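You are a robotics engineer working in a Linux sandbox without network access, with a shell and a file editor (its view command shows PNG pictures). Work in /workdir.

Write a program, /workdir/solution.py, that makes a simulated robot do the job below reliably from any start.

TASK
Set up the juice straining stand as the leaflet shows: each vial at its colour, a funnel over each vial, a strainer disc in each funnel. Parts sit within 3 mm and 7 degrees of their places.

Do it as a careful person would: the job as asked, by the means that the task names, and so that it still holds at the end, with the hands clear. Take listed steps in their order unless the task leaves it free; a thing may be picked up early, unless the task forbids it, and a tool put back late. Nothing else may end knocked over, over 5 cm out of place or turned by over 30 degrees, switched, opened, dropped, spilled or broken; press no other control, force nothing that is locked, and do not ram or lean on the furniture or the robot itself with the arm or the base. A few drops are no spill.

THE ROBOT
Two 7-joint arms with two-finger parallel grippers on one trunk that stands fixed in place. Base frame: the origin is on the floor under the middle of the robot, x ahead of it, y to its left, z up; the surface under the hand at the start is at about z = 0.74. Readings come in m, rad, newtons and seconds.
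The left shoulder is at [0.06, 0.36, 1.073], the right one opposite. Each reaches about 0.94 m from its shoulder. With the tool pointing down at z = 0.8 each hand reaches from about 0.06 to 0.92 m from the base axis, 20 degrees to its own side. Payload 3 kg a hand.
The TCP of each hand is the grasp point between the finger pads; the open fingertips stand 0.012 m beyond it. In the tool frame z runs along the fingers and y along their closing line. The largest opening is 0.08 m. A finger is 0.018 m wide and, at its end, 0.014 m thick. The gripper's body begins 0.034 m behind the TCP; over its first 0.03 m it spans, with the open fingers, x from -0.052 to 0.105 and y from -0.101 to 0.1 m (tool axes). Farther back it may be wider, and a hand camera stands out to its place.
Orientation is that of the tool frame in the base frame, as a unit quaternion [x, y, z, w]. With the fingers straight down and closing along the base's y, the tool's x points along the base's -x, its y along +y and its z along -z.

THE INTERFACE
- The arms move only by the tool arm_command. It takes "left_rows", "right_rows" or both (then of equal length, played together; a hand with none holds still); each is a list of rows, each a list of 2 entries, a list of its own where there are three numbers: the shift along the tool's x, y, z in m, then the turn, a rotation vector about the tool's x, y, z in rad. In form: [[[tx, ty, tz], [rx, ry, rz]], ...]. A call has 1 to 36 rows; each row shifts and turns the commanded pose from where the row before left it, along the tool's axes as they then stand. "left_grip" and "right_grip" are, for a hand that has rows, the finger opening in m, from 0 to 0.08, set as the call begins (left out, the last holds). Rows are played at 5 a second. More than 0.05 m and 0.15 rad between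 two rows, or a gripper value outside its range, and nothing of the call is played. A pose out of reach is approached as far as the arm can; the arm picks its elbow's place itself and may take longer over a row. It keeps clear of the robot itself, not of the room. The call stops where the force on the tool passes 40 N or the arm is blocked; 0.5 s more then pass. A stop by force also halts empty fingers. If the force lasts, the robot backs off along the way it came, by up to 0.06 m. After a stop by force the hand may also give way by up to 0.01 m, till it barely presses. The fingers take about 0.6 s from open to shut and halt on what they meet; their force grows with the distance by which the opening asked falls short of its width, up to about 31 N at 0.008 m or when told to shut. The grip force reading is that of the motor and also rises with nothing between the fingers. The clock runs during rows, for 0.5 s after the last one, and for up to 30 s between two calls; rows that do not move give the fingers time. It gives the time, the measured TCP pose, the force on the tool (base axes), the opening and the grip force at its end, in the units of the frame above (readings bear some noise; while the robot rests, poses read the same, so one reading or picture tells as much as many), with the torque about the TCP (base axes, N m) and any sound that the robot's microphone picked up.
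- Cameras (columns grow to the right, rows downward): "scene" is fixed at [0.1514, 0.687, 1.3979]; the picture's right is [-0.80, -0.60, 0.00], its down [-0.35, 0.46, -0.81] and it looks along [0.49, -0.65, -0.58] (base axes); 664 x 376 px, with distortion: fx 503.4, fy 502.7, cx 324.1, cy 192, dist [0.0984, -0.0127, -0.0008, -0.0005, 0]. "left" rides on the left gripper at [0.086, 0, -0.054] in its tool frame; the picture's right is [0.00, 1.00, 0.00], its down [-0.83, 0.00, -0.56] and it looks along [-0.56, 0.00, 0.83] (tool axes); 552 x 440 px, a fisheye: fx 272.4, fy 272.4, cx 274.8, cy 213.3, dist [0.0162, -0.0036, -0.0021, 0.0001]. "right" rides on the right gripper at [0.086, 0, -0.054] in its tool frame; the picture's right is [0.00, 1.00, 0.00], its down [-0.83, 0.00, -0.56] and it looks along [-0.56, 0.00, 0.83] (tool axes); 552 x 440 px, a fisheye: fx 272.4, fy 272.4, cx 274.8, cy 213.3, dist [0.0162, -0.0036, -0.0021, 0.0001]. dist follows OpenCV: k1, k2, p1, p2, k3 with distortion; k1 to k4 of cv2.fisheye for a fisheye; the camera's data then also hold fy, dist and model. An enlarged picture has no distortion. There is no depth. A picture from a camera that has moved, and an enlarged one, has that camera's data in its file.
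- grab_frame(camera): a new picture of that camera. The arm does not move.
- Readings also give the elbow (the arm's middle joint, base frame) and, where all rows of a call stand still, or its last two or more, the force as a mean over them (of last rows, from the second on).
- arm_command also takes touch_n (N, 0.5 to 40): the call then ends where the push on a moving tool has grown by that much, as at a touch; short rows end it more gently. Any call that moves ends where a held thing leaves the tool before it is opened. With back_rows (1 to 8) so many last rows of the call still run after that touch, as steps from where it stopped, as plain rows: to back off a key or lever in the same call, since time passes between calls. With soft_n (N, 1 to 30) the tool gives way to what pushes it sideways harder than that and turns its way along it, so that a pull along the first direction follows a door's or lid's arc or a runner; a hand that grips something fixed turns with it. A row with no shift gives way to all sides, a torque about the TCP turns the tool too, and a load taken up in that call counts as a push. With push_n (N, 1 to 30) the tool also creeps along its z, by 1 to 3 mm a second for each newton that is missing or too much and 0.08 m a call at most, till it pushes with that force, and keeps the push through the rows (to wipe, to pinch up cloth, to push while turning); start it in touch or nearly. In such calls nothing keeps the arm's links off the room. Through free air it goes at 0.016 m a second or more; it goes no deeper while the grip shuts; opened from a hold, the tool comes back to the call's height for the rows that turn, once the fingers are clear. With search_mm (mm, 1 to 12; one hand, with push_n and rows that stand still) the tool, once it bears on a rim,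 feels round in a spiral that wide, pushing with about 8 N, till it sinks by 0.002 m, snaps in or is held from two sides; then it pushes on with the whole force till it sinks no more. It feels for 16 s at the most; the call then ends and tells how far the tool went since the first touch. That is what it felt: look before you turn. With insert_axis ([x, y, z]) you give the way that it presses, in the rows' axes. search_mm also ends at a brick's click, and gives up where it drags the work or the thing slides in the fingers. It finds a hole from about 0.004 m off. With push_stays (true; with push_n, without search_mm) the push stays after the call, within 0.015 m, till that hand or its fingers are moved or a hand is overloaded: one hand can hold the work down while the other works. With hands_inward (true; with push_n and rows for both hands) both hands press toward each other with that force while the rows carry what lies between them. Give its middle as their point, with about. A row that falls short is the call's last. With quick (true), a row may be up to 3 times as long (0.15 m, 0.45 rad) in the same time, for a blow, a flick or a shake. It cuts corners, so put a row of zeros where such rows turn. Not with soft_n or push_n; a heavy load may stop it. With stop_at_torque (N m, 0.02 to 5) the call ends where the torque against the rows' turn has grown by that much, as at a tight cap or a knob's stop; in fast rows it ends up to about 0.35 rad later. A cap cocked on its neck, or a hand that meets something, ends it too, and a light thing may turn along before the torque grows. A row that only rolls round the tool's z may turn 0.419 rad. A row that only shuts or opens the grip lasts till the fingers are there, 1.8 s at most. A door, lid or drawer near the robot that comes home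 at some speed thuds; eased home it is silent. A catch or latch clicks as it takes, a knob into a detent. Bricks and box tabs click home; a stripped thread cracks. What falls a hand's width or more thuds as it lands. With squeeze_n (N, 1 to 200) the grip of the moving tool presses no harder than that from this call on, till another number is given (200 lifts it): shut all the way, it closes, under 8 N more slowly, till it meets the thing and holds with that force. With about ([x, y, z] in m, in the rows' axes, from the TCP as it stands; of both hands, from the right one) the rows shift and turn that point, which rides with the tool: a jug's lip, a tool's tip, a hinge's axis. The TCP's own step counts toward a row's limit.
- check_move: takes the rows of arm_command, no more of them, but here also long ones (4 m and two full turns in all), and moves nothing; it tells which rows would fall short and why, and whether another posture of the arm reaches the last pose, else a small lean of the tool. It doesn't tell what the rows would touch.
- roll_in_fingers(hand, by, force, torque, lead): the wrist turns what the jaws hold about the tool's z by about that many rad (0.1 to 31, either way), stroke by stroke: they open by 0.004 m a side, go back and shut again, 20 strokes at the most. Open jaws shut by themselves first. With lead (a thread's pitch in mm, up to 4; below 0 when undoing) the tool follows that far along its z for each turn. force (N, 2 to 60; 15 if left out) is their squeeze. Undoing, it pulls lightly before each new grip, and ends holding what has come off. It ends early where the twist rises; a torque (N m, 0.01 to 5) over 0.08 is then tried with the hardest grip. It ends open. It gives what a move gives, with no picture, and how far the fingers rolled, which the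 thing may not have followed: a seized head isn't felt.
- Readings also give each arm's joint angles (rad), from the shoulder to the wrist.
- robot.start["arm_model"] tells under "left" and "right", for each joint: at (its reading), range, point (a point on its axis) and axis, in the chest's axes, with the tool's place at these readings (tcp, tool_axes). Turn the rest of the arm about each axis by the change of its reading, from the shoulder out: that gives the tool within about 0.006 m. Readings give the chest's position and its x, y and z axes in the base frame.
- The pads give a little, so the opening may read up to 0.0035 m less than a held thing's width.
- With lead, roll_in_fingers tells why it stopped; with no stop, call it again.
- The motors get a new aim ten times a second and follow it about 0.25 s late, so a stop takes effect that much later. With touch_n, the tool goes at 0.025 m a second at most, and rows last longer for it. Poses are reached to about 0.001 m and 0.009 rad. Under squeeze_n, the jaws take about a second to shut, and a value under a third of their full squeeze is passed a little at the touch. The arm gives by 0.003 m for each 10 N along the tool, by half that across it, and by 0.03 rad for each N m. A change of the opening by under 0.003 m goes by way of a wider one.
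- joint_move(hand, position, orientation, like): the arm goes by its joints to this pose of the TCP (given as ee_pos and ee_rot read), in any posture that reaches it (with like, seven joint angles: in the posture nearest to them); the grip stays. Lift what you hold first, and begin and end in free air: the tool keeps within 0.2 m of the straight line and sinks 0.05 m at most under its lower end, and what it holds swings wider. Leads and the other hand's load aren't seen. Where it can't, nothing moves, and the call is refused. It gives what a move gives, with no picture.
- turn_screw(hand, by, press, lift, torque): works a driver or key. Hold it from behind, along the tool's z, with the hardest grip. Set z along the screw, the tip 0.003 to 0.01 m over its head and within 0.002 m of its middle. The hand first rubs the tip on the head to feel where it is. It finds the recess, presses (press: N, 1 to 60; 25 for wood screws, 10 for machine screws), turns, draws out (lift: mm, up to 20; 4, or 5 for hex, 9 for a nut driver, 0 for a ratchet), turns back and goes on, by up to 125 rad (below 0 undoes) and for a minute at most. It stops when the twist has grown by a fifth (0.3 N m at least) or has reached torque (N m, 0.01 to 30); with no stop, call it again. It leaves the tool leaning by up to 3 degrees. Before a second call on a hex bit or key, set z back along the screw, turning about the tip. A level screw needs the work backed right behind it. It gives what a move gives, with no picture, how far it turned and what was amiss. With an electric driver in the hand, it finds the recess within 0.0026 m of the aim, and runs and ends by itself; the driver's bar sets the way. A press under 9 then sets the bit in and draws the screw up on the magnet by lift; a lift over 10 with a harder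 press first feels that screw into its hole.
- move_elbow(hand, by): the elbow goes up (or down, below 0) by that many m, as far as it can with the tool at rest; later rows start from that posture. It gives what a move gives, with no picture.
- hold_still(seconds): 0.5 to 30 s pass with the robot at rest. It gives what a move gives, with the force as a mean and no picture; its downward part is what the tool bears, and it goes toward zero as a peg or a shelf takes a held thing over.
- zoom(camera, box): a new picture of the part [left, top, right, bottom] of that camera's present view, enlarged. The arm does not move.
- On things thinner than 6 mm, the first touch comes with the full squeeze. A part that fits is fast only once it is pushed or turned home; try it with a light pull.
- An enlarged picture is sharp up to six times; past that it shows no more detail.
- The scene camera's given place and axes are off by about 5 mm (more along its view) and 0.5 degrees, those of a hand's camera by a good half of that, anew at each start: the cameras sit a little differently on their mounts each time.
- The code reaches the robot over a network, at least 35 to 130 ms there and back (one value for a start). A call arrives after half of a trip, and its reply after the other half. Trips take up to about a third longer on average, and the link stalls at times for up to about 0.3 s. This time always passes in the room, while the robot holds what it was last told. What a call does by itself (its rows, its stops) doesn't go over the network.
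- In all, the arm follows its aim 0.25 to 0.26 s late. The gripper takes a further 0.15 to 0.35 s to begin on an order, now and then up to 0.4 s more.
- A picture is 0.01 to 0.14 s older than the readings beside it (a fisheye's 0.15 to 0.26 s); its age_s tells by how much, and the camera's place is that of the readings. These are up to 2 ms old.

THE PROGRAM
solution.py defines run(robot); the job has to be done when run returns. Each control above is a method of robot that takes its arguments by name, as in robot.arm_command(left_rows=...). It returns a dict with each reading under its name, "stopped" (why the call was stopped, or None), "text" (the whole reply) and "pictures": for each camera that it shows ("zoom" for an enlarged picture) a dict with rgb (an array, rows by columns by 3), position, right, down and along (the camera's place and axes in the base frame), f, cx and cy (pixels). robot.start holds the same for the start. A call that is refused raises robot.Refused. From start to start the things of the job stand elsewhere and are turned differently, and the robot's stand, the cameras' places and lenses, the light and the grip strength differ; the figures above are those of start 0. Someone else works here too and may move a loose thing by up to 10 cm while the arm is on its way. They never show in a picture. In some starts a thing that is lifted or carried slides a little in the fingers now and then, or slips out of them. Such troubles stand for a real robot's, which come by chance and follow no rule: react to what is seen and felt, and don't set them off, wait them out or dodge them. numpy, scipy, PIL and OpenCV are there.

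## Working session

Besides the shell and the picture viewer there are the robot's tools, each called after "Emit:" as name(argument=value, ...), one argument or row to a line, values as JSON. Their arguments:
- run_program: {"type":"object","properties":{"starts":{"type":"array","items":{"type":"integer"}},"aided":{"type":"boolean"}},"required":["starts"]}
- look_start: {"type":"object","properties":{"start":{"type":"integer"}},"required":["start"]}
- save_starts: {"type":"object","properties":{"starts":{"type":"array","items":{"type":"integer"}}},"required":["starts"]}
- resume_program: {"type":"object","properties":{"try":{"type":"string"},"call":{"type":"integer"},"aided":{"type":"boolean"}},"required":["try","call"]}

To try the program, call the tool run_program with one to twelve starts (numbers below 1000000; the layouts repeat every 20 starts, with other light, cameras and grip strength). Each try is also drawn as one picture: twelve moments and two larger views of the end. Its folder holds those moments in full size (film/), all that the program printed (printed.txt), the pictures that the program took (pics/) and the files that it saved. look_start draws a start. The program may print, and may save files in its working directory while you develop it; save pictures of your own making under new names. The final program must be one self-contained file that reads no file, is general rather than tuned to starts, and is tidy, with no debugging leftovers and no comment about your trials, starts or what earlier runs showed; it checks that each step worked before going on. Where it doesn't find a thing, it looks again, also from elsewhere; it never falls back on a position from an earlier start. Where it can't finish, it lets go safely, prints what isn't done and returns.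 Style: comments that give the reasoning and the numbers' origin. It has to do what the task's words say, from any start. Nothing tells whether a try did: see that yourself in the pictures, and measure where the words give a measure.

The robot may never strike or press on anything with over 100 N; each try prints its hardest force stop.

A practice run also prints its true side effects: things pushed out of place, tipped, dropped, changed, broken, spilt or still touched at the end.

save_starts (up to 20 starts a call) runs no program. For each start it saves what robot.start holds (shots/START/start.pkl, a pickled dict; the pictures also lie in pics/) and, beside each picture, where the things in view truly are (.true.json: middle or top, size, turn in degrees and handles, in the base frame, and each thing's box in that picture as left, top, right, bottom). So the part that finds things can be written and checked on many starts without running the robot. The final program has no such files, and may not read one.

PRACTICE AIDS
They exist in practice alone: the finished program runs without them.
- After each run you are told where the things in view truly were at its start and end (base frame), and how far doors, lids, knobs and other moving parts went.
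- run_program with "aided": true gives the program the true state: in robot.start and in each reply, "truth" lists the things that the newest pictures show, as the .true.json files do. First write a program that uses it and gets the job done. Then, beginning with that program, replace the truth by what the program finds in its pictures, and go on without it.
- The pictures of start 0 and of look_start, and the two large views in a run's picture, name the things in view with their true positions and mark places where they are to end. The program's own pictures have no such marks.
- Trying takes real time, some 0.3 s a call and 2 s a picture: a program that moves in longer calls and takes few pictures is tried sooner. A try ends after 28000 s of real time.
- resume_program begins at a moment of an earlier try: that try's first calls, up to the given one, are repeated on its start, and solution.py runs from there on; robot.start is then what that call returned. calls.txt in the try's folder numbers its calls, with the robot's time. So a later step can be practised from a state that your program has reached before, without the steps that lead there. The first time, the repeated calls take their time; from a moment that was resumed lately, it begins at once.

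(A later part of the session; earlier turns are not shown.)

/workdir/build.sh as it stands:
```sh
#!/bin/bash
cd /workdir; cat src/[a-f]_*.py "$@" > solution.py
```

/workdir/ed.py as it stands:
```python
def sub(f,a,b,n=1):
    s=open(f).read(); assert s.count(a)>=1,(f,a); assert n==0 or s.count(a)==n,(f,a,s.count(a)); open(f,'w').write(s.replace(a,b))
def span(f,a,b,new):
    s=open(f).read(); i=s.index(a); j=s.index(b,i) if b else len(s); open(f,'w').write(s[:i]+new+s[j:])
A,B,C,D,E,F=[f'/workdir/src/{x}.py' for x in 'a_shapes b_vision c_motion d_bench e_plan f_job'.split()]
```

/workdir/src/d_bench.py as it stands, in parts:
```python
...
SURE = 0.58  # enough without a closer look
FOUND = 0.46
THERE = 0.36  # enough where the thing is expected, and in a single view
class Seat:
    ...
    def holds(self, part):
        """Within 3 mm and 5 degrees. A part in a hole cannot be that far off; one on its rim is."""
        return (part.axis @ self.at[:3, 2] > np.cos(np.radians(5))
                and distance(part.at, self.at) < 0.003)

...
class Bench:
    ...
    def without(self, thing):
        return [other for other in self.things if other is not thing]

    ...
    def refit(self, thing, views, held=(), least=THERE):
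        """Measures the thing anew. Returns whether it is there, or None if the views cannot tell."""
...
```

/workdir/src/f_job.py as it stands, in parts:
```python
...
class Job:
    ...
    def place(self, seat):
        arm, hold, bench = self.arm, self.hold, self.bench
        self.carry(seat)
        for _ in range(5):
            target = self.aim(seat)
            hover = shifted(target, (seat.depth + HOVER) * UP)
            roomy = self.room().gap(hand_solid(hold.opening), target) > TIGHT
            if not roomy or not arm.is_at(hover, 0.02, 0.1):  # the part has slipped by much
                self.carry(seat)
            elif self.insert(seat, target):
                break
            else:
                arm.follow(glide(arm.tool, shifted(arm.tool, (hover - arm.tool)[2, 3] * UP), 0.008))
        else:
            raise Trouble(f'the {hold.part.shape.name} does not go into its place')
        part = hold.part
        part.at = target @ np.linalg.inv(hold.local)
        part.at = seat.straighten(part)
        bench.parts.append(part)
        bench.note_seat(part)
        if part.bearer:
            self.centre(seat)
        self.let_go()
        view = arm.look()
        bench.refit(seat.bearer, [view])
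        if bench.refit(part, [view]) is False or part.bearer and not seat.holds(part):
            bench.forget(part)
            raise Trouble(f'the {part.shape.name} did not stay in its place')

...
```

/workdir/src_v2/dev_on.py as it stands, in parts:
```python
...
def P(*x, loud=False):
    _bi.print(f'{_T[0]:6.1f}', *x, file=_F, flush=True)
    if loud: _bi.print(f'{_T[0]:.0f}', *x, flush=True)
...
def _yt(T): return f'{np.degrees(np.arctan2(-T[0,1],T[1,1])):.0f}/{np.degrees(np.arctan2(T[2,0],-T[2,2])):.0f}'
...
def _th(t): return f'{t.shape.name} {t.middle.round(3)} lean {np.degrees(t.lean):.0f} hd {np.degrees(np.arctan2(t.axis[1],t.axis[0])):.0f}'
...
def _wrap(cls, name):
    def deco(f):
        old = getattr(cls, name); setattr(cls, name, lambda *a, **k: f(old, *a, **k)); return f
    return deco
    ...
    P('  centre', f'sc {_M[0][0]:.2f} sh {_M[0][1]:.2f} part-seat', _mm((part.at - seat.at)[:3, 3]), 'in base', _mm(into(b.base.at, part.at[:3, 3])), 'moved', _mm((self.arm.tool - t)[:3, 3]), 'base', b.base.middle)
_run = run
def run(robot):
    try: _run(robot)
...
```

```bash
cd /workdir; cat > e2.py <<'EOF'
from ed import *
sub(F,'''        if bench.refit(part, [view]) is False or part.bearer and not seat.holds(part):
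''','''        there = bench.refit(part, [view])
        tell_ends(part, [view], bench.without(part))
        if there is False or part.bearer and not seat.holds(part):
''')
sub(D,'FOUND = 0.46','FOUND = 0.44')
sub('src/dev_on.py','_run = run\n','''@_wrap(Job, 'push')
def _(old, self, part):
    P('push?', _th(part)); t = _time.time(); r = old(self, part); P('push', _th(part), r, loud=True); return r
@_wrap(Job, 'reach')
def _(old, self, arm, part, approach, opening, planned):
    if opening == 0: P('  push start', arm.name, planned[:3, 3].round(3), _yt(planned))
    return old(self, arm, part, approach, opening, planned)
@_wrap(Job, 'set_aside')
def _(old, self, part):
    P('aside?', _th(part)); s = _th(part); r = old(self, part); P('aside', s, '->', _th(part), r, loud=True); return r
_tell = tell_ends
def tell_ends(part, views, others):
    a = part.axis; _tell(part, views, others)
    if a @ part.axis < 0: P('flipped', _th(part), loud=True)
_run = run
''')
EOF
python e2.py; ./build.sh src/dev_on.py; python -c "import solution"; rm -f dbg.txt
```

```text
(no output)
```

Emit:
run_program(
  starts=[73,58,63,51,56,60,47,50],
)

```text
start 73: the program ran to its end; ended at 1035 s after 482 calls; force stops 0; side effects: none; picture: runs/014_start73/film.png
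truly, at the start (base frame, m): pillar middle [0.572, 0.217, 0.786], turned -73.0 degrees; pillar middle [0.498, 0.354, 0.786], turned -98.0 degrees; bridge bar middle [0.77, 0.162, 0.746], turned -92.0 degrees; red vial middle [0.624, 0.385, 0.771], turned -157.0 degrees; filter funnel middle [0.656, -0.162, 0.761], turned 6.0 degrees; strainer disc middle [0.549, -0.085, 0.762], turned 96.0 degrees; yellow vial middle [0.689, 0.28, 0.771], turned -117.0 degrees; filter funnel middle [0.66, -0.27, 0.778], turned -90.0 degrees; strainer disc middle [0.518, -0.145, 0.762], turned -98.0 degrees; green vial middle [0.678, 0.567, 0.771], turned 33.0 degrees; filter funnel middle [0.706, -0.407, 0.768], turned 92.0 degrees; strainer disc middle [0.604, -0.363, 0.762], turned 37.0 degrees; blue vial middle [0.514, 0.283, 0.771], turned 143.0 degrees; filter funnel middle [0.773, -0.205, 0.757], turned -88.0 degrees; strainer disc middle [0.542, -0.234, 0.762], turned -86.0 degrees; purple vial middle [0.678, 0.344, 0.771], turned -178.0 degrees
truly, at the end (base frame, m): pillar middle [0.659, 0.208, 0.794], turned -73.0 degrees; pillar middle [0.659, -0.108, 0.794], turned -96.0 degrees; bridge bar middle [0.659, 0.05, 0.83], turned -90.0 degrees; red vial middle [0.658, 0.161, 0.779], turned -157.0 degrees; filter funnel middle [0.658, 0.049, 0.836], turned -3.0 degrees; strainer disc middle [0.66, 0.16, 0.862], turned 100.0 degrees; yellow vial middle [0.659, 0.107, 0.779], turned -117.0 degrees; filter funnel middle [0.659, 0.106, 0.836], turned -90.0 degrees; strainer disc middle [0.659, 0.105, 0.862], turned -101.0 degrees; green vial middle [0.658, 0.051, 0.779], turned 32.0 degrees; filter funnel middle [0.659, -0.006, 0.836], turned 92.0 degrees; strainer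 disc middle [0.657, 0.049, 0.862], turned 41.0 degrees; blue vial middle [0.658, -0.006, 0.779], turned 143.0 degrees; filter funnel middle [0.66, 0.161, 0.836], turned -104.0 degrees; strainer disc middle [0.659, -0.006, 0.862], turned -87.0 degrees; purple vial middle [0.658, -0.061, 0.779], turned -176.0 degrees
92 identify funnel [ 0.656 -0.163  0.762] lean 49 hd 86 -> funnel [ 0.656 -0.163  0.761] lean 48 hd 85 0.75 [12, 13, 14] 48s
134 identify funnel [ 0.772 -0.205  0.759] lean 59 hd 2 -> funnel [ 0.773 -0.205  0.757] lean 60 hd 2 0.71 [15, 16, 17] 20s
177 identify pillar [0.498 0.353 0.787] lean 0 hd 89 -> pillar [0.498 0.353 0.786] lean 0 hd -105 0.61 [18, 19, 20] 8s
177 aside bar [0.771 0.16  0.752] lean 0 hd 17 -> bar [0.771 0.16  0.752] lean 0 hd 17 False
250 aside funnel [ 0.656 -0.163  0.761] lean 48 hd 85 -> funnel [ 0.659 -0.324  0.778] lean 0 hd -17 True
493 aside bar [0.771 0.16  0.752] lean 0 hd 17 -> bar [0.771 0.16  0.752] lean 0 hd 17 False
544 push bar [0.771 0.16  0.752] lean 0 hd 17 True
1035 The stand is set up.
1035 end real 1938

start 58: the program ran to its end; ended at 806 s after 437 calls; force stops 0; side effects: none; picture: runs/014_start58/film.png
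truly, at the start (base frame, m): pillar middle [0.454, 0.313, 0.786], turned -103.0 degrees; pillar middle [0.492, 0.367, 0.786], turned -78.0 degrees; bridge bar middle [0.517, 0.061, 0.746], turned -92.0 degrees; red vial middle [0.453, 0.252, 0.771], turned 22.0 degrees; filter funnel middle [0.61, -0.214, 0.778], turned -90.0 degrees; strainer disc middle [0.496, -0.192, 0.762], turned -114.0 degrees; yellow vial middle [0.749, 0.238, 0.771], turned 94.0 degrees; filter funnel middle [0.61, -0.27, 0.778], turned -90.0 degrees; strainer disc middle [0.505, -0.261, 0.762], turned -76.0 degrees; green vial middle [0.501, 0.476, 0.771], turned 1.0 degrees; filter funnel middle [0.564, -0.401, 0.768], turned 144.0 degrees; strainer disc middle [0.53, -0.321, 0.762], turned -92.0 degrees; blue vial middle [0.539, 0.349, 0.771], turned 56.0 degrees; filter funnel middle [0.67, -0.242, 0.778], turned -90.0 degrees; strainer disc middle [0.428, -0.024, 0.762], turned 133.0 degrees; purple vial middle [0.683, 0.425, 0.771], turned 15.0 degrees
truly, at the end (base frame, m): pillar middle [0.609, -0.108, 0.794], turned -104.0 degrees; pillar middle [0.609, 0.207, 0.794], turned -78.0 degrees; bridge bar middle [0.609, 0.049, 0.83], turned -90.0 degrees; red vial middle [0.609, 0.163, 0.779], turned 21.0 degrees; filter funnel middle [0.608, 0.105, 0.836], turned -89.0 degrees; strainer disc middle [0.608, 0.104, 0.862], turned -114.0 degrees; yellow vial middle [0.608, 0.106, 0.779], turned 94.0 degrees; filter funnel middle [0.608, -0.063, 0.836], turned -75.0 degrees; strainer disc middle [0.607, -0.006, 0.862], turned -76.0 degrees; green vial middle [0.61, 0.05, 0.779], turned -5.0 degrees; filter funnel middle [0.608, 0.161, 0.836], turned 143.0 degrees; strainer disc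 middle [0.607, -0.063, 0.862], turned -92.0 degrees; blue vial middle [0.609, -0.006, 0.779], turned 55.0 degrees; filter funnel middle [0.608, -0.007, 0.836], turned -88.0 degrees; strainer disc middle [0.607, 0.161, 0.862], turned 133.0 degrees; purple vial middle [0.61, -0.063, 0.779], turned 15.0 degrees
88 identify vial [0.502 0.478 0.771] lean 1 hd -63 -> vial [0.501 0.477 0.772] lean 1 hd -123 0.69 [12, 13, 14] 3s
120 aside bar [0.517 0.061 0.752] lean 0 hd -95 -> bar [0.483 0.05  0.752] lean 0 hd -36 True
806 The stand is set up.
806 end real 1653

start 63: the program ran to its end; ended at 816 s after 411 calls; force stops 0; side effects: none; picture: runs/014_start63/film.png
truly, at the start (base frame, m): pillar middle [0.507, 0.237, 0.786], turned -59.0 degrees; pillar middle [0.529, 0.342, 0.786], turned -63.0 degrees; bridge bar middle [0.485, 0.002, 0.746], turned 77.0 degrees; red vial middle [0.5, 0.292, 0.771], turned -33.0 degrees; filter funnel middle [0.61, -0.264, 0.778], turned -90.0 degrees; strainer disc middle [0.501, -0.208, 0.762], turned 94.0 degrees; yellow vial middle [0.65, 0.233, 0.771], turned 18.0 degrees; filter funnel middle [0.61, -0.32, 0.778], turned -90.0 degrees; strainer disc middle [0.529, -0.27, 0.762], turned -112.0 degrees; green vial middle [0.593, 0.371, 0.771], turned 56.0 degrees; filter funnel middle [0.652, -0.471, 0.761], turned -160.0 degrees; strainer disc middle [0.471, -0.49, 0.762], turned 158.0 degrees; blue vial middle [0.651, 0.311, 0.771], turned 133.0 degrees; filter funnel middle [0.67, -0.292, 0.778], turned -90.0 degrees; strainer disc middle [0.522, -0.329, 0.762], turned -74.0 degrees; purple vial middle [0.78, 0.297, 0.771], turned -112.0 degrees
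truly, at the end (base frame, m): pillar middle [0.609, 0.158, 0.794], turned -59.0 degrees; pillar middle [0.609, -0.158, 0.794], turned -63.0 degrees; bridge bar middle [0.609, -0.001, 0.83], turned 90.0 degrees; red vial middle [0.61, 0.113, 0.779], turned -32.0 degrees; filter funnel middle [0.609, -0.001, 0.836], turned -89.0 degrees; strainer disc middle [0.607, 0.111, 0.862], turned 99.0 degrees; yellow vial middle [0.608, 0.055, 0.779], turned 18.0 degrees; filter funnel middle [0.608, 0.054, 0.836], turned -84.0 degrees; strainer disc middle [0.608, 0.053, 0.862], turned -110.0 degrees; green vial middle [0.61, 0.001, 0.779], turned 55.0 degrees; filter funnel middle [0.608, 0.111, 0.836], turned -155.0 degrees; strainer disc middle [0.608, -0.115, 0.862], turned 161.0 degrees; blue vial middle [0.608, -0.056, 0.779], turned 133.0 degrees; filter funnel middle [0.609, -0.058, 0.836], turned -90.0 degrees; strainer disc middle [0.609, -0.001, 0.862], turned -74.0 degrees; purple vial middle [0.609, -0.112, 0.779], turned -113.0 degrees
84 identify funnel [ 0.653 -0.472  0.761] lean 89 hd -70 -> funnel [ 0.653 -0.471  0.761] lean 91 hd -70 0.71 [12, 13, 14] 15s
424 aside funnel [ 0.653 -0.471  0.761] lean 91 hd -70 -> funnel [ 0.679 -0.479  0.758] lean 57 hd -0 True
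816 The stand is set up.
816 end real 1869

start 51: the program ran to its end; ended at 873 s after 451 calls; force stops 0; side effects: none; picture: runs/014_start51/film.png
truly, at the start (base frame, m): pillar middle [0.649, 0.261, 0.786], turned -93.0 degrees; pillar middle [0.485, 0.315, 0.786], turned -92.0 degrees; bridge bar middle [0.511, 0.079, 0.746], turned -91.0 degrees; red vial middle [0.611, 0.326, 0.771], turned 11.0 degrees; filter funnel middle [0.66, -0.214, 0.778], turned -90.0 degrees; strainer disc middle [0.566, -0.192, 0.762], turned 150.0 degrees; yellow vial middle [0.759, 0.252, 0.771], turned -25.0 degrees; filter funnel middle [0.66, -0.27, 0.778], turned -90.0 degrees; strainer disc middle [0.6, -0.275, 0.762], turned 31.0 degrees; green vial middle [0.563, 0.402, 0.771], turned -21.0 degrees; filter funnel middle [0.629, -0.402, 0.768], turned 54.0 degrees; strainer disc middle [0.552, -0.4, 0.762], turned 178.0 degrees; blue vial middle [0.689, 0.36, 0.771], turned 72.0 degrees; filter funnel middle [0.821, -0.273, 0.768], turned 20.0 degrees; strainer disc middle [0.533, -0.129, 0.762], turned 174.0 degrees; purple vial middle [0.648, 0.416, 0.771], turned 120.0 degrees
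truly, at the end (base frame, m): pillar middle [0.659, 0.208, 0.794], turned -93.0 degrees; pillar middle [0.659, -0.108, 0.794], turned -93.0 degrees; bridge bar middle [0.659, 0.049, 0.83], turned -90.0 degrees; red vial middle [0.658, 0.162, 0.779], turned 10.0 degrees; filter funnel middle [0.658, 0.05, 0.836], turned -91.0 degrees; strainer disc middle [0.658, 0.105, 0.862], turned 151.0 degrees; yellow vial middle [0.659, 0.107, 0.779], turned -25.0 degrees; filter funnel middle [0.658, -0.007, 0.836], turned -91.0 degrees; strainer disc middle [0.658, -0.006, 0.862], turned 31.0 degrees; green vial middle [0.658, 0.049, 0.779], turned -22.0 degrees; filter funnel middle [0.659, 0.105, 0.836], turned 54.0 degrees; strainer disc middle [0.659, 0.049, 0.862], turned 176.0 degrees; blue vial middle [0.659, -0.006, 0.779], turned 72.0 degrees; filter funnel middle [0.659, -0.062, 0.836], turned 33.0 degrees; strainer disc middle [0.657, 0.16, 0.862], turned 168.0 degrees; purple vial middle [0.659, -0.062, 0.779], turned 120.0 degrees
84 identify funnel [ 0.717 -0.413  0.76 ] lean 88 hd -92 -> funnel [ 0.717 -0.412  0.761] lean 89 hd -91 0.66 [12, 13, 14] 14s
425 aside funnel [ 0.717 -0.412  0.761] lean 89 hd -91 -> funnel [ 0.519 -0.246  0.758] lean 60 hd 151 True
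445 Taking stock: a funnel is not where it was.
873 The stand is set up.
873 end real 1789

start 56: the program ran to its end; ended at 1077 s after 518 calls; force stops 0; side effects: none; picture: runs/014_start56/film.png
truly, at the start (base frame, m): pillar middle [0.518, 0.311, 0.786], turned -126.0 degrees; pillar middle [0.485, 0.368, 0.786], turned -91.0 degrees; bridge bar middle [0.458, 0.057, 0.746], turned -90.0 degrees; red vial middle [0.663, 0.362, 0.771], turned 168.0 degrees; filter funnel middle [0.61, -0.164, 0.778], turned -90.0 degrees; strainer disc middle [0.556, -0.114, 0.762], turned -86.0 degrees; yellow vial middle [0.709, 0.252, 0.771], turned 52.0 degrees; filter funnel middle [0.61, -0.22, 0.778], turned -90.0 degrees; strainer disc middle [0.505, -0.227, 0.762], turned -55.0 degrees; green vial middle [0.663, 0.48, 0.771], turned -101.0 degrees; filter funnel middle [0.65, -0.375, 0.761], turned 178.0 degrees; strainer disc middle [0.561, -0.323, 0.762], turned 134.0 degrees; blue vial middle [0.585, 0.396, 0.771], turned -164.0 degrees; filter funnel middle [0.758, -0.163, 0.768], turned -76.0 degrees; strainer disc middle [0.471, -0.169, 0.762], turned -95.0 degrees; purple vial middle [0.798, 0.392, 0.771], turned 114.0 degrees
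truly, at the end (base frame, m): pillar middle [0.609, -0.058, 0.794], turned -126.0 degrees; pillar middle [0.609, 0.258, 0.794], turned -93.0 degrees; bridge bar middle [0.609, 0.099, 0.83], turned -90.0 degrees; red vial middle [0.608, 0.211, 0.779], turned 168.0 degrees; filter funnel middle [0.608, 0.154, 0.836], turned -85.0 degrees; strainer disc middle [0.608, 0.153, 0.862], turned -94.0 degrees; yellow vial middle [0.608, 0.155, 0.779], turned 51.0 degrees; filter funnel middle [0.608, 0.044, 0.836], turned -91.0 degrees; strainer disc middle [0.61, 0.101, 0.862], turned -65.0 degrees; green vial middle [0.608, 0.099, 0.779], turned -101.0 degrees; filter funnel middle [0.608, 0.211, 0.836], turned -74.0 degrees; strainer disc middle [0.609, 0.045, 0.862], turned 134.0 degrees; blue vial middle [0.609, 0.043, 0.779], turned -164.0 degrees; filter funnel middle [0.609, 0.1, 0.836], turned -71.0 degrees; strainer disc middle [0.607, 0.212, 0.862], turned -95.0 degrees; purple vial middle [0.609, -0.011, 0.779], turned 99.0 degrees
82 identify funnel [ 0.65  -0.375  0.761] lean 89 hd -92 -> funnel [ 0.65  -0.375  0.762] lean 90 hd -92 0.70 [12, 13, 14] 14s
435 Taking stock: the funnel did not stay in its place.
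497 identify funnel [ 0.678 -0.377  0.758] lean 58 hd 170 -> funnel [ 0.678 -0.377  0.758] lean 58 hd 170 0.77 [53, 54, 55] 8s
520 Taking stock: there is no free way for the funnel.
887 Taking stock: a disc is not where it was.
1077 The stand is set up.
1077 end real 2251

start 60: the program ran to its end; ended at 1220 s after 463 calls; force stops 0; side effects: none; picture: runs/014_start60/film.png
truly, at the start (base frame, m): pillar middle [0.596, 0.239, 0.786], turned -103.0 degrees; pillar middle [0.653, 0.388, 0.786], turned -118.0 degrees; bridge bar middle [0.842, 0.195, 0.746], turned -89.0 degrees; red vial middle [0.72, 0.383, 0.771], turned -176.0 degrees; filter funnel middle [0.713, -0.162, 0.761], turned 13.0 degrees; strainer disc middle [0.603, -0.134, 0.762], turned -91.0 degrees; yellow vial middle [0.696, 0.309, 0.771], turned -106.0 degrees; filter funnel middle [0.71, -0.27, 0.778], turned -90.0 degrees; strainer disc middle [0.539, -0.138, 0.762], turned -89.0 degrees; green vial middle [0.757, 0.45, 0.771], turned -66.0 degrees; filter funnel middle [0.74, -0.38, 0.768], turned 29.0 degrees; strainer disc middle [0.657, -0.44, 0.762], turned -2.0 degrees; blue vial middle [0.647, 0.261, 0.771], turned -93.0 degrees; filter funnel middle [0.77, -0.242, 0.778], turned -90.0 degrees; strainer disc middle [0.618, -0.205, 0.762], turned -41.0 degrees; purple vial middle [0.925, 0.346, 0.771], turned 89.0 degrees
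truly, at the end (base frame, m): pillar middle [0.708, 0.208, 0.794], turned -103.0 degrees; pillar middle [0.709, -0.108, 0.794], turned -101.0 degrees; bridge bar middle [0.901, -0.114, 0.746], turned -92.0 degrees; red vial middle [0.708, 0.161, 0.779], turned -177.0 degrees; filter funnel middle [0.71, -0.326, 0.778], turned 13.0 degrees; strainer disc middle [0.603, -0.134, 0.762], turned -91.0 degrees; yellow vial middle [0.709, 0.106, 0.779], turned -105.0 degrees; filter funnel middle [0.71, -0.27, 0.778], turned -90.0 degrees; strainer disc middle [0.539, -0.138, 0.762], turned -89.0 degrees; green vial middle [0.708, 0.049, 0.779], turned -68.0 degrees; filter funnel middle [0.74, -0.38, 0.768], turned 29.0 degrees; strainer disc middle [0.657, -0.44, 0.762], turned -2.0 degrees; blue vial middle [0.708, -0.007, 0.779], turned -93.0 degrees; filter funnel middle [0.77, -0.242, 0.778], turned -90.0 degrees; strainer disc middle [0.618, -0.205, 0.762], turned -41.0 degrees; purple vial middle [0.709, -0.061, 0.779], turned 29.0 degrees
ush bar [0.872 0.219 0.752] lean 0 hd 90 True
526 aside bar [0.874 0.169 0.752] lean 0 hd 90 -> bar [0.874 0.169 0.752] lean 0 hd 90 False
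586 push bar [0.874 0.169 0.752] lean 0 hd 90 True
586 aside bar [0.875 0.12  0.752] lean 0 hd 94 -> bar [0.875 0.12  0.752] lean 0 hd 94 False
651 push bar [0.875 0.12  0.752] lean 0 hd 94 True
651 aside bar [0.875 0.071 0.752] lean 0 hd 90 -> bar [0.875 0.071 0.752] lean 0 hd 90 False
707 push bar [0.875 0.071 0.752] lean 0 hd 90 True
707 aside bar [0.876 0.023 0.752] lean 0 hd 64 -> bar [0.876 0.023 0.752] lean 0 hd 64 False
763 push bar [0.876 0.023 0.752] lean 0 hd 64 True
763 aside bar [ 0.875 -0.027  0.752] lean 0 hd -21 -> bar [ 0.875 -0.027  0.752] lean 0 hd -21 False
819 push bar [ 0.875 -0.027  0.752] lean 0 hd -21 True
819 aside bar [ 0.875 -0.076  0.752] lean 0 hd -48 -> bar [ 0.875 -0.076  0.752] lean 0 hd -48 False
873 push bar [ 0.875 -0.077  0.752] lean 0 hd -26 True
873 aside bar [ 0.876 -0.099  0.752] lean 0 hd -58 -> bar [ 0.876 -0.099  0.752] lean 0 hd -58 False
947 push bar [ 0.876 -0.099  0.752] lean 0 hd -67 True
947 aside bar [ 0.901 -0.113  0.752] lean 0 hd -91 -> bar [ 0.901 -0.113  0.752] lean 0 hd -91 False
947 push bar [ 0.901 -0.113  0.752] lean 0 hd -91 False
947 Taking stock: there is no way to get a bar to its place.
994 aside bar [ 0.901 -0.113  0.752] lean 0 hd -90 -> bar [ 0.901 -0.113  0.752] lean 0 hd -90 False
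994 push bar [ 0.901 -0.113  0.752] lean 0 hd -90 False
994 Taking stock: there is no way to get a bar to its place.
1041 aside bar [ 0.901 -0.113  0.752] lean 0 hd -88 -> bar [ 0.901 -0.113  0.752] lean 0 hd -88 False
1041 push bar [ 0.901 -0.113  0.752] lean 0 hd -88 False
1041 Taking stock: there is no way to get a bar to its place.
1088 aside bar [ 0.901 -0.113  0.752] lean 0 hd -87 -> bar [ 0.901 -0.113  0.752] lean 0 hd -87 False
1088 push bar [ 0.901 -0.113  0.752] lean 0 hd -87 False
1088 Taking stock: there is no way to get a bar to its place.
1135 aside bar [ 0.901 -0.113  0.752] lean 0 hd -88 -> bar [ 0.901 -0.113  0.752] lean 0 hd -88 False
1135 push bar [ 0.901 -0.113  0.752] lean 0 hd -88 False
1135 Taking stock: there is no way to get a bar to its place.
1182 aside bar [ 0.901 -0.113  0.752] lean 0 hd -86 -> bar [ 0.901 -0.113  0.752] lean 0 hd -86 False
1182 push bar [ 0.901 -0.113  0.752] lean 0 hd -86 False
1182 Stopped: there is no way to get a bar to its place.
1220 Not done: 1 x bar.
1220 Not done: 5 x funnel.
1220 Not done: 5 x disc.
1220 end real 2276

start 47: the program ran to its end; ended at 780 s after 420 calls; force stops 0; side effects: none; picture: runs/014_start47/film.png
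truly, at the start (base frame, m): pillar middle [0.537, 0.395, 0.786], turned -111.0 degrees; pillar middle [0.47, 0.351, 0.786], turned -70.0 degrees; bridge bar middle [0.501, 0.107, 0.746], turned -88.0 degrees; red vial middle [0.722, 0.506, 0.771], turned 168.0 degrees; filter funnel middle [0.61, -0.164, 0.778], turned -90.0 degrees; strainer disc middle [0.521, -0.143, 0.762], turned -93.0 degrees; yellow vial middle [0.672, 0.327, 0.771], turned -82.0 degrees; filter funnel middle [0.61, -0.22, 0.778], turned -90.0 degrees; strainer disc middle [0.537, -0.252, 0.762], turned -109.0 degrees; green vial middle [0.506, 0.447, 0.771], turned 81.0 degrees; filter funnel middle [0.61, -0.276, 0.778], turned -90.0 degrees; strainer disc middle [0.497, -0.393, 0.762], turned -144.0 degrees; blue vial middle [0.586, 0.371, 0.771], turned 128.0 degrees; filter funnel middle [0.67, -0.192, 0.778], turned -90.0 degrees; strainer disc middle [0.451, -0.226, 0.762], turned 125.0 degrees; purple vial middle [0.668, 0.468, 0.771], turned -46.0 degrees
truly, at the end (base frame, m): pillar middle [0.609, 0.258, 0.794], turned -111.0 degrees; pillar middle [0.609, -0.058, 0.794], turned -71.0 degrees; bridge bar middle [0.609, 0.099, 0.83], turned -90.0 degrees; red vial middle [0.608, 0.212, 0.779], turned 168.0 degrees; filter funnel middle [0.608, 0.211, 0.836], turned -104.0 degrees; strainer disc middle [0.608, 0.211, 0.862], turned -94.0 degrees; yellow vial middle [0.608, 0.155, 0.779], turned -82.0 degrees; filter funnel middle [0.609, 0.043, 0.836], turned -90.0 degrees; strainer disc middle [0.608, 0.043, 0.862], turned -109.0 degrees; green vial middle [0.61, 0.101, 0.779], turned 81.0 degrees; filter funnel middle [0.609, 0.155, 0.836], turned -95.0 degrees; strainer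 disc middle [0.609, 0.1, 0.862], turned -137.0 degrees; blue vial middle [0.608, 0.045, 0.779], turned 128.0 degrees; filter funnel middle [0.609, 0.098, 0.836], turned -89.0 degrees; strainer disc middle [0.609, 0.155, 0.862], turned 130.0 degrees; purple vial middle [0.608, -0.013, 0.779], turned -45.0 degrees
95 aside bar [0.501 0.107 0.752] lean 0 hd -118 -> bar [0.453 0.151 0.752] lean 0 hd 81 True
780 The stand is set up.
780 end real 1438

start 50: the program ran to its end; ended at 1192 s after 551 calls; force stops 0; side effects: none; picture: runs/014_start50/film.png
truly, at the start (base frame, m): pillar middle [0.612, 0.395, 0.786], turned -116.0 degrees; pillar middle [0.656, 0.35, 0.786], turned -76.0 degrees; bridge bar middle [0.54, 0.113, 0.746], turned -90.0 degrees; red vial middle [0.521, 0.468, 0.771], turned -151.0 degrees; filter funnel middle [0.66, -0.164, 0.778], turned -90.0 degrees; strainer disc middle [0.579, -0.142, 0.762], turned 160.0 degrees; yellow vial middle [0.736, 0.315, 0.771], turned 105.0 degrees; filter funnel middle [0.66, -0.22, 0.778], turned -90.0 degrees; strainer disc middle [0.555, -0.236, 0.762], turned -60.0 degrees; green vial middle [0.576, 0.455, 0.771], turned 43.0 degrees; filter funnel middle [0.66, -0.276, 0.778], turned -90.0 degrees; strainer disc middle [0.663, -0.402, 0.762], turned -140.0 degrees; blue vial middle [0.586, 0.322, 0.771], turned -157.0 degrees; filter funnel middle [0.851, -0.094, 0.768], turned 133.0 degrees; strainer disc middle [0.492, -0.236, 0.762], turned 22.0 degrees; purple vial middle [0.66, 0.466, 0.771], turned -135.0 degrees
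truly, at the end (base frame, m): pillar middle [0.659, -0.059, 0.794], turned -131.0 degrees; pillar middle [0.659, 0.258, 0.794], turned -77.0 degrees; bridge bar middle [0.659, 0.1, 0.83], turned -90.0 degrees; red vial middle [0.658, 0.211, 0.779], turned -152.0 degrees; filter funnel middle [0.659, 0.212, 0.836], turned -104.0 degrees; strainer disc middle [0.659, 0.212, 0.862], turned 164.0 degrees; yellow vial middle [0.658, 0.155, 0.779], turned 121.0 degrees; filter funnel middle [0.658, 0.099, 0.836], turned -98.0 degrees; strainer disc middle [0.657, 0.044, 0.862], turned -60.0 degrees; green vial middle [0.659, 0.1, 0.779], turned 43.0 degrees; filter funnel middle [0.658, 0.156, 0.836], turned -90.0 degrees; strainer disc middle [0.658, -0.011, 0.862], turned -135.0 degrees; blue vial middle [0.658, 0.043, 0.779], turned -157.0 degrees; filter funnel middle [0.657, -0.011, 0.836], turned 134.0 degrees; strainer disc middle [0.659, 0.155, 0.862], turned 16.0 degrees; purple vial middle [0.66, -0.013, 0.779], turned -134.0 degrees
95 aside bar [0.54  0.113 0.752] lean 0 hd -95 -> bar [0.503 0.201 0.752] lean 0 hd 39 True
571 Taking stock: a funnel is not where it was.
624 identify funnel [ 0.881 -0.159  0.761] lean 91 hd 113 -> funnel [ 0.88  -0.159  0.762] lean 90 hd 114 0.70 [67, 68, 69] 7s
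624 aside funnel [ 0.88  -0.159  0.761] lean 90 hd 114 -> funnel [ 0.88  -0.159  0.761] lean 90 hd 114 False
725 identify funnel [ 0.858 -0.113  0.761] lean 90 hd 114 -> funnel [ 0.858 -0.113  0.761] lean 90 hd 114 0.68 [74, 75, 76] 7s
725 push funnel [ 0.88  -0.159  0.761] lean 90 hd 114 True
725 aside funnel [ 0.858 -0.113  0.761] lean 90 hd 114 -> funnel [ 0.858 -0.113  0.761] lean 90 hd 114 False
812 identify funnel [ 0.881 -0.149  0.76 ] lean 75 hd 121 -> funnel [ 0.881 -0.149  0.76 ] lean 74 hd 121 0.65 [81, 82, 83] 9s
812 push funnel [ 0.858 -0.114  0.761] lean 90 hd 114 True
822 aside funnel [ 0.881 -0.149  0.76 ] lean 74 hd 121 -> funnel [ 0.881 -0.149  0.76 ] lean 74 hd 121 False
910 identify funnel [0.554 0.033 0.766] lean 30 hd -180 -> funnel [0.554 0.033 0.766] lean 30 hd -180 0.00 [88, 89, 90] 0s
929 identify funnel [ 0.881 -0.157  0.762] lean 90 hd -12 -> funnel [ 0.909 -0.162  0.761] lean 90 hd 169 0.66 [92, 93, 94] 5s
929 push funnel [ 0.882 -0.149  0.76 ] lean 75 hd 121 True
1192 The stand is set up.
1192 end real 2924
```

```bash
cd /workdir; grep -vE 'feel|held|centre|refit' runs/014_start60/dbg.txt | cut -c1-190 | head -90
```

```text
  39.1 admit bar [0.842 0.195 0.752] lean 0 hd 74 True  
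  39.1 admit vial [0.926 0.346 0.771] lean 0 hd 107 True hue -73 
  39.1 admit vial [0.696 0.309 0.771] lean 0 hd -100 True hue 46 
  39.1 admit vial [0.757 0.45  0.771] lean 0 hd 30 True hue 111 
  39.1 admit vial [0.721 0.383 0.771] lean 0 hd -3 True hue 7 
  39.1 admit vial [0.647 0.261 0.771] lean 0 hd -36 True hue -137 
  39.1 admit disc [ 0.619 -0.204  0.763] lean 0 hd -19 True  
  39.1 admit disc [ 0.626 -0.267  0.763] lean 0 hd -113 True  
  39.1 admit disc [ 0.603 -0.133  0.763] lean 0 hd -148 True  
  39.1 admit disc [ 0.658 -0.44   0.762] lean 0 hd 93 True  
  39.1 admit disc [ 0.539 -0.137  0.763] lean 0 hd -4 True  
  39.1 admit funnel [ 0.71  -0.27   0.778] lean 0 hd -0 True  
  39.1 admit funnel [ 0.77  -0.242  0.778] lean 0 hd -7 True  
  39.1 admit funnel [ 0.74  -0.38   0.768] lean 0 hd 155 True  
  39.1 admit funnel [ 0.887 -0.243  0.768] lean 0 hd -101 True  
  39.1 admit pillar [0.653 0.388 0.786] lean 0 hd -86 True  
  39.1 admit pillar [0.595 0.239 0.786] lean 0 hd 122 True  
  39.1 suspects (True,) 67s views [0, 1, 2, 3, 4, 5, 6, 7, 8, 9, 10, 11] 
         funnel [ 0.713 -0.161  0.762] lean 48 hd 93 0.81 
         funnel [ 0.878 -0.249  0.763] lean 40 hd 133 0.29 
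         funnel [ 0.714 -0.122  0.762] lean 55 hd -97 0.29 
         funnel [ 0.656 -0.435  0.772] lean 168 hd -79 0.29
  91.4 identify funnel [ 0.713 -0.161  0.762] lean 48 hd 93 -> funnel [ 0.713 -0.161  0.761] lean 47 hd 93 0.81 [12, 13, 14] 24s
  91.4 admit funnel [ 0.713 -0.161  0.762] lean 47 hd 93 True  
  91.4 found; lack [] base [0.7092 0.0499 0.761 ] rack True leaflet True real 325
  91.4 aside? funnel [ 0.713 -0.161  0.762] lean 47 hd 93
  91.4 plan funnel [ 0.713 -0.161  0.762] lean 47 hd 93 right gap 10 93/30>90/-17 to [ 0.71  -0.326  0.75 ] draw (-0.3 6.0 8.0) 28s
 152.2 placed funnel (0.0 -0.2 0.0) view 17
 152.2 aside funnel [ 0.713 -0.161  0.762] lean 47 hd 93 -> funnel [ 0.71  -0.325  0.778] lean 0 hd -13 True
 163.6 plan vial [0.696 0.309 0.771] lean 0 hd -100 left gap 12 0/-0>0/0 to [0.709 0.106 0.748] draw (0.0 0.0 0.0) 11s
 193.9 placed vial (-0.5 0.6 0.0) view 21
 196.9 plan vial [0.647 0.261 0.771] lean 0 hd -12 left gap 12 -0/-10>0/-10 to [ 0.709 -0.005  0.748] draw (0.0 0.0 0.0) 5s
 227.7 placed vial (-0.7 -0.4 0.0) view 25
 232.2 plan vial [0.722 0.386 0.771] lean 0 hd 94 left gap 12 45/0>45/0 to [0.709 0.162 0.748] draw (0.0 0.0 0.0) 7s
 263.8 placed vial (-0.7 -0.3 0.0) view 29
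 263.8 plan vial [0.758 0.452 0.771] lean 0 hd 116 left gap 12 60/0>60/0 to [0.709 0.05  0.748] draw (0.0 0.0 0.0) 1s
 296.1 placed vial (-1.0 -0.3 0.0) view 33
 296.1 plan vial [0.929 0.346 0.771] lean 0 hd 50 left gap 12 0/-30>-60/-30 to [ 0.708 -0.062  0.748] draw (0.0 0.0 0.0) 4s
 328.2 placed vial (0.3 0.8 -0.0) view 37
 328.2 plan pillar [0.596 0.239 0.786] lean 0 hd 47 left gap 12 -60/-0>-60/-0 to [0.709 0.208 0.748] draw (0.0 0.0 0.0) 1s
 355.9 placed pillar (-0.3 0.8 0.0) view 41
 360.4 plan pillar [0.654 0.389 0.786] lean 0 hd -65 left gap 12 -60/-20>-60/-20 to [ 0.709 -0.109  0.748] draw (0.0 0.0 0.0) 6s
 392.0 placed pillar (0.4 -0.6 0.0) view 45
 396.1 plan bar [0.842 0.195 0.752] lean 0 hd 75 left gap 12 -89/-10>-90/-10 to [0.709 0.05  0.836] draw (0.0 0.0 0.0) 7s
 402.7 Taking stock: a bar is not where it was.
 424.8 admit bar [0.871 0.267 0.752] lean 0 hd 128 True  
 424.8 found; lack [] base [0.7086 0.0501 0.7611] rack True leaflet True real 965
 424.8 no plan for ['bar [0.871 0.267 0.752] lean 0 hd 128'] 0s
 424.8 aside? bar [0.871 0.267 0.752] lean 0 hd 128
 424.8 aside bar [0.871 0.267 0.752] lean 0 hd 128 -> bar [0.871 0.267 0.752] lean 0 hd 128 False
 424.8 push? bar [0.871 0.267 0.752] lean 0 hd 128
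 424.8   push start left [0.866 0.459 0.757] 0/-22
 466.3 admit bar [0.872 0.219 0.752] lean 0 hd 90 True  
 466.3 found; lack [] base [0.7087 0.0502 0.7611] rack True leaflet True real 1019
 466.3 push bar [0.871 0.267 0.752] lean 0 hd 128 True
 466.3 no plan for ['bar [0.872 0.219 0.752] lean 0 hd 90'] 0s
 466.3 aside? bar [0.872 0.219 0.752] lean 0 hd 90
 466.3 aside bar [0.872 0.219 0.752] lean 0 hd 90 -> bar [0.872 0.219 0.752] lean 0 hd 90 False
 466.3 push? bar [0.872 0.219 0.752] lean 0 hd 90
 466.3   push start left [0.868 0.411 0.757] 0/-22
 525.7 admit bar [0.874 0.169 0.752] lean 0 hd 90 True  
 525.7 found; lack [] base [0.7088 0.0501 0.7611] rack True leaflet True real 1092
 525.7 push bar [0.872 0.219 0.752] lean 0 hd 90 True
 525.7 no plan for ['bar [0.874 0.169 0.752] lean 0 hd 90'] 0s
 525.7 aside? bar [0.874 0.169 0.752] lean 0 hd 90
 525.7 aside bar [0.874 0.169 0.752] lean 0 hd 90 -> bar [0.874 0.169 0.752] lean 0 hd 90 False
 525.7 push? bar [0.874 0.169 0.752] lean 0 hd 90
 525.7   push start left [0.87  0.361 0.757] 0/-22
 586.0 admit bar [0.875 0.12  0.752] lean 0 hd 94 True  
 586.0 found; lack [] base [0.7091 0.0501 0.7611] rack True leaflet True real 1176
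 586.0 push bar [0.874 0.169 0.752] lean 0 hd 90 True
 586.0 no plan for ['bar [0.875 0.12  0.752] lean 0 hd 94'] 0s
 586.0 aside? bar [0.875 0.12  0.752] lean 0 hd 94
 586.0 aside bar [0.875 0.12  0.752] lean 0 hd 94 -> bar [0.875 0.12  0.752] lean 0 hd 94 False
 586.0 push? bar [0.875 0.12  0.752] lean 0 hd 94
 586.0   push start left [0.87  0.313 0.758] -180/35
 651.2 admit bar [0.875 0.071 0.752] lean 0 hd 90 True  
 651.2 found; lack [] base [0.709  0.05   0.7611] rack True leaflet True real 1258
 651.2 push bar [0.875 0.12  0.752] lean 0 hd 94 True
 651.2 no plan for ['bar [0.875 0.071 0.752] lean 0 hd 90'] 0s
 651.2 aside? bar [0.875 0.071 0.752] lean 0 hd 90
 651.2 aside bar [0.875 0.071 0.752] lean 0 hd 90 -> bar [0.875 0.071 0.752] lean 0 hd 90 False
 651.2 push? bar [0.875 0.071 0.752] lean 0 hd 90
 651.2   push start left [0.871 0.264 0.758] 180/35
 707.3 admit bar [0.876 0.023 0.752] lean 0 hd 64 True  
 707.3 found; lack [] base [0.7096 0.05   0.7611] rack True leaflet True real 1337
 707.3 push bar [0.875 0.071 0.752] lean 0 hd 90 True
 707.3 no plan for ['bar [0.876 0.023 0.752] lean 0 hd 64'] 0s
 707.3 aside? bar [0.876 0.023 0.752] lean 0 hd 64
 707.3 aside bar [0.876 0.023 0.752] lean 0 hd 64 -> bar [0.876 0.023 0.752] lean 0 hd 64 False
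```

View /workdir/runs/014_start60/film.png

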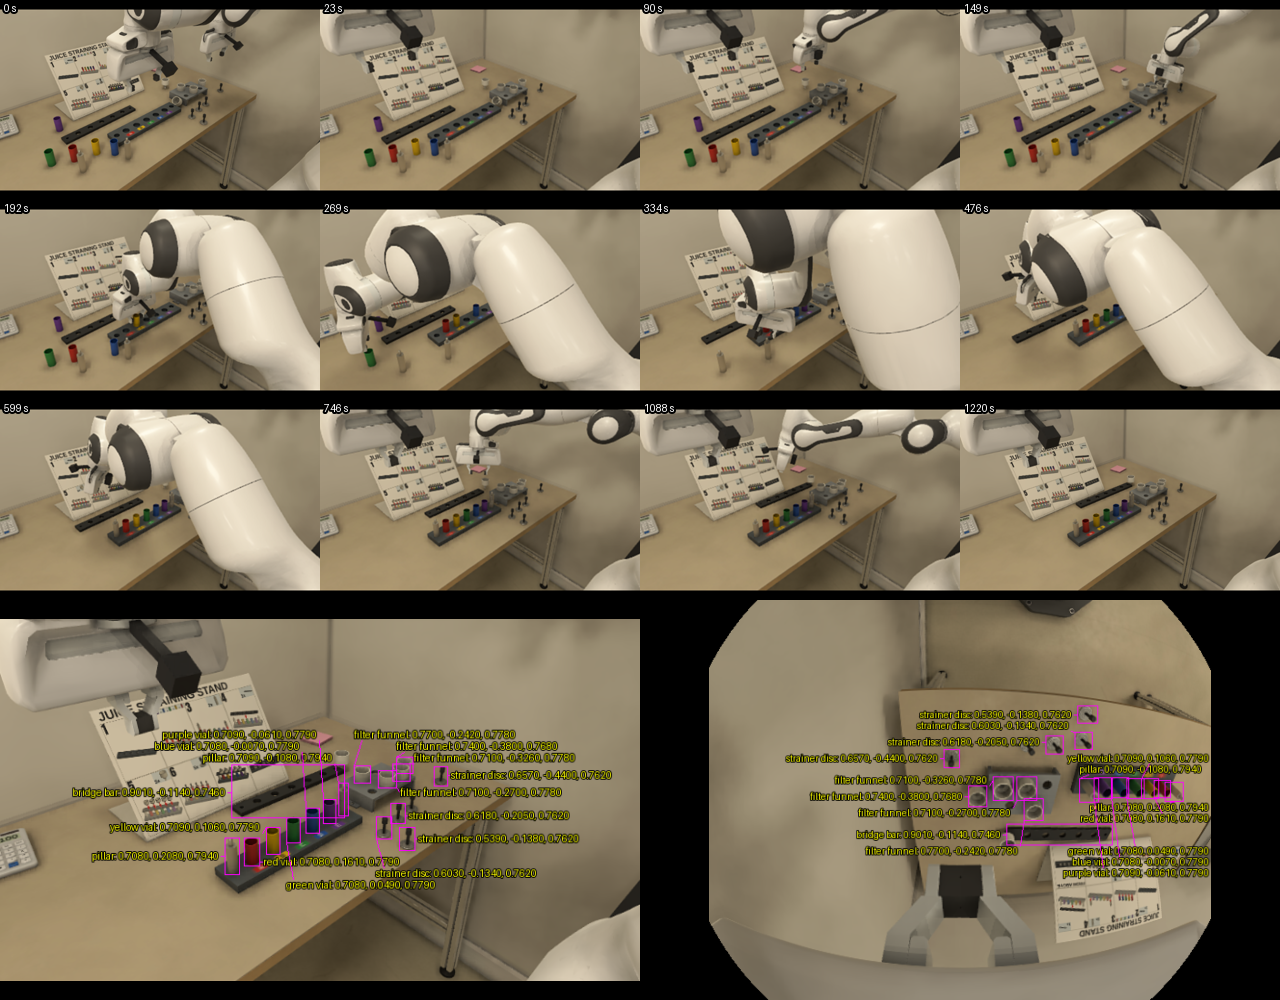

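```bash
cd /workdir; for s in 50; do awk '$1>545 && $1<1010' runs/014_start$s/dbg.txt | grep -vE 'held|centre' | cut -c1-170 | head -90; done
```

```text
 549.9   feel 4 (-0.4 0.9 0.2) 3mr F [-0.3, -1.2, -1.1] w 0.0411 
 558.7   feel 3 (-0.5 1.8 4.7) 4mr F [0.2, -1.6, 0.6] w 0.0411 stopped in row 24 (right hand)
 558.7 refit bar [0.66  0.1   0.836] lean 0 hd -39 (0.0 2.4 0.0) sc 0.66 sh 0.33 True [61] placed
 558.7 refit funnel [0.659 0.046 0.836] lean 0 hd -39 (-0.2 2.1 0.0) sc 0.57 sh 0.72 True [61] placed
 565.5 refit funnel [0.659 0.043 0.836] lean 0 hd -42 (-0.4 -2.8 0.0) sc 0.74 sh 0.92 True [62] placed
 565.5 placed funnel (-0.5 -0.6 0.0) view 62
 565.5 plan funnel [ 0.852 -0.091  0.768] lean 0 hd -87 right gap 12 30/-20>60/-20 to [ 0.659 -0.013  0.808] draw (0.0 0.0 0.0) 3s
 571.4 refit funnel [ 0.852 -0.091  0.768] lean 0 hd -87 (0.0 0.0 0.0) sc 0.06 sh 1.00 False [63] 
 571.4 Taking stock: a funnel is not where it was.
 589.1 refit leaflet [0.861 0.255 0.743] lean 60 hd 161 (-0.2 4.6 -0.0) sc 0.82 sh 0.44 True [64, 65, 66] 
 589.1 suspects (True,) 23s views [64, 65, 66] 
 624.0 identify funnel [ 0.881 -0.159  0.761] lean 91 hd 113 -> funnel [ 0.88  -0.159  0.762] lean 90 hd 114 0.70 [67, 68, 69] 7s
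 624.0 admit funnel [ 0.88  -0.159  0.761] lean 90 hd 114 True  
 624.0 found; lack [] base [0.6586 0.1007 0.7611] rack True leaflet True real 1216
 624.0 no plan for ['funnel [ 0.88  -0.159  0.761] lean 90 hd 114'] 6s
 624.0 aside? funnel [ 0.88  -0.159  0.761] lean 90 hd 114
 624.0 no plan for ['funnel [ 0.88  -0.159  0.761] lean 90 hd 114'] 7s
 624.0 no plan for ['funnel [ 0.88  -0.159  0.761] lean 90 hd 114'] 44s
 624.0 aside funnel [ 0.88  -0.159  0.761] lean 90 hd 114 -> funnel [ 0.88  -0.159  0.761] lean 90 hd 114 False
 624.0 push? funnel [ 0.88  -0.159  0.761] lean 90 hd 114
 624.0   push start right [ 0.892 -0.205  0.758] -156/35
 664.8   feel 6 (0.8 0.0 0.1) 6mr F [0.0, 0.2, -0.7] w 0.0002 
 668.4   feel 6 (-0.2 0.0 -0.8) 5mr F [-0.5, -0.4, 0.8] w 0.0002 
 685.1 refit disc [ 0.578 -0.141  0.763] lean 0 hd -34 (-0.8 -1.9 -0.0) sc 0.67 sh 1.00 True [71] 
 685.1 refit funnel [0.657 0.042 0.836] lean 0 hd -39 (-0.4 -2.0 0.0) sc 0.84 sh 0.86 True [73] placed
 685.1 suspects (True,) 22s views [71, 72, 73] 
 724.6 identify funnel [ 0.858 -0.113  0.761] lean 90 hd 114 -> funnel [ 0.858 -0.113  0.761] lean 90 hd 114 0.68 [74, 75, 76] 7s
 724.6 admit funnel [ 0.858 -0.113  0.761] lean 90 hd 114 True  
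 724.6 found; lack [] base [0.6586 0.1006 0.7611] rack True leaflet True real 1668
 724.6 push funnel [ 0.88  -0.159  0.761] lean 90 hd 114 True
 724.6 no plan for ['funnel [ 0.858 -0.113  0.761] lean 90 hd 114'] 1s
 724.6 aside? funnel [ 0.858 -0.113  0.761] lean 90 hd 114
 724.6 aside funnel [ 0.858 -0.113  0.761] lean 90 hd 114 -> funnel [ 0.858 -0.113  0.761] lean 90 hd 114 False
 724.6 push? funnel [ 0.858 -0.113  0.761] lean 90 hd 114
 724.6   push start right [ 0.828 -0.062  0.757] -156/22
 753.9   feel 6 (-1.3 0.3 0.2) 4mr F [0.2, -0.3, 0.1] w 0.0002 
 757.5   feel 6 (0.5 -0.1 0.5) 4mr F [-1.4, -1.0, 0.8] w 0.0002 
 773.9 suspects (True,) 24s views [78, 79, 80] 
 812.3 identify funnel [ 0.881 -0.149  0.76 ] lean 75 hd 121 -> funnel [ 0.881 -0.149  0.76 ] lean 74 hd 121 0.65 [81, 82, 83] 9s
 812.3 admit funnel [ 0.881 -0.149  0.76 ] lean 74 hd 121 True  
 812.3 found; lack [] base [0.6583 0.1007 0.7611] rack True leaflet True real 1807
 812.3 push funnel [ 0.858 -0.114  0.761] lean 90 hd 114 True
 822.5 no plan for ['funnel [ 0.881 -0.149  0.76 ] lean 74 hd 121'] 30s
 822.5 aside? funnel [ 0.881 -0.149  0.76 ] lean 74 hd 121
 822.5 no plan for ['funnel [ 0.881 -0.149  0.76 ] lean 74 hd 121'] 40s
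 822.5 no plan for ['funnel [ 0.881 -0.149  0.76 ] lean 74 hd 121'] 40s
 822.5 aside funnel [ 0.881 -0.149  0.76 ] lean 74 hd 121 -> funnel [ 0.881 -0.149  0.76 ] lean 74 hd 121 False
 822.5 push? funnel [ 0.881 -0.149  0.76 ] lean 74 hd 121
 822.5   push start right [ 0.847 -0.106  0.758] -164/35
 862.3   feel 6 (0.5 0.2 1.4) 4mr F [0.4, 0.6, 0.5] w 0.0002 
 865.9   feel 6 (-2.1 0.1 -0.0) 6mr F [0.1, -0.2, 0.0] w 0.0002 
 881.9 refit funnel [0.655 0.043 0.836] lean 0 hd -38 (-2.1 -0.4 0.0) sc 0.75 sh 0.80 True [87] placed
 881.9 suspects (True,) 11s views [85, 86, 87] 
 910.4 identify funnel [0.554 0.033 0.766] lean 30 hd -180 -> funnel [0.554 0.033 0.766] lean 30 hd -180 0.00 [88, 89, 90] 0s
 928.6 identify funnel [ 0.881 -0.157  0.762] lean 90 hd -12 -> funnel [ 0.909 -0.162  0.761] lean 90 hd 169 0.66 [92, 93, 94] 5s
 928.6 admit funnel [ 0.909 -0.162  0.761] lean 90 hd 169 True  
 928.6 found; lack [] base [0.6583 0.1004 0.7611] rack True leaflet True real 2469
 928.6 push funnel [ 0.882 -0.149  0.76 ] lean 75 hd 121 True
 928.6 plan funnel [ 0.909 -0.162  0.761] lean 90 hd 169 right gap 12 169/45>105/-45 to [ 0.658 -0.012  0.808] draw (0.0 0.0 2.0) 9s
 946.9   feel 6 (0.2 -0.4 -0.6) 6mr F [-0.7, -0.2, 0.1] w 0.0535 
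 958.6   feel 4 (0.8 0.4 -1.1) 9mr F [-0.6, -0.4, -0.6] w 0.0416 
 967.8   feel 3 (-0.1 0.1 4.7) 4mr F [0.0, -0.2, 0.3] w 0.0416 stopped in row 25 (right hand)
 967.8 refit bar [0.656 0.1   0.836] lean 0 hd -30 (-3.8 1.7 0.0) sc 0.41 sh 0.25 True [97] placed
 967.8 refit funnel [ 0.659 -0.014  0.836] lean 0 hd -29 (2.5 -2.3 0.0) sc 0.64 sh 0.73 True [97] placed
 975.0 refit bar [0.659 0.1   0.836] lean 0 hd -28 (2.4 -0.4 0.0) sc 0.64 sh 0.33 True [98] placed
 975.0 refit funnel [ 0.657 -0.01   0.836] lean 0 hd -28 (-3.8 5.0 0.0) sc 0.68 sh 0.79 True [98] placed
 975.0 placed funnel (-1.3 2.7 0.0) view 98
 991.0 plan disc [ 0.577 -0.14   0.763] lean 0 hd -33 left gap 12 0/0>-1/0 to [0.659 0.213 0.84 ] draw (0.0 0.0 0.0) 20s
 999.0 refit disc [ 0.579 -0.141  0.763] lean 0 hd -31 (2.2 -0.6 -0.0) sc 0.74 sh 1.00 True [99] 
 999.0 refit vial [0.66  0.047 0.779] lean 0 hd -24 (1.6 3.8 0.0) sc 0.79 sh 0.63 True [99] placed
 999.0 refit vial [ 0.662 -0.01   0.779] lean 0 hd -26 (1.5 2.7 0.0) sc 0.80 sh 0.60 True [99] placed
1003.1   feel 6 (0.2 0.1 0.2) 3mr F [0.7, -0.5, -0.8] w 0.0251 
```

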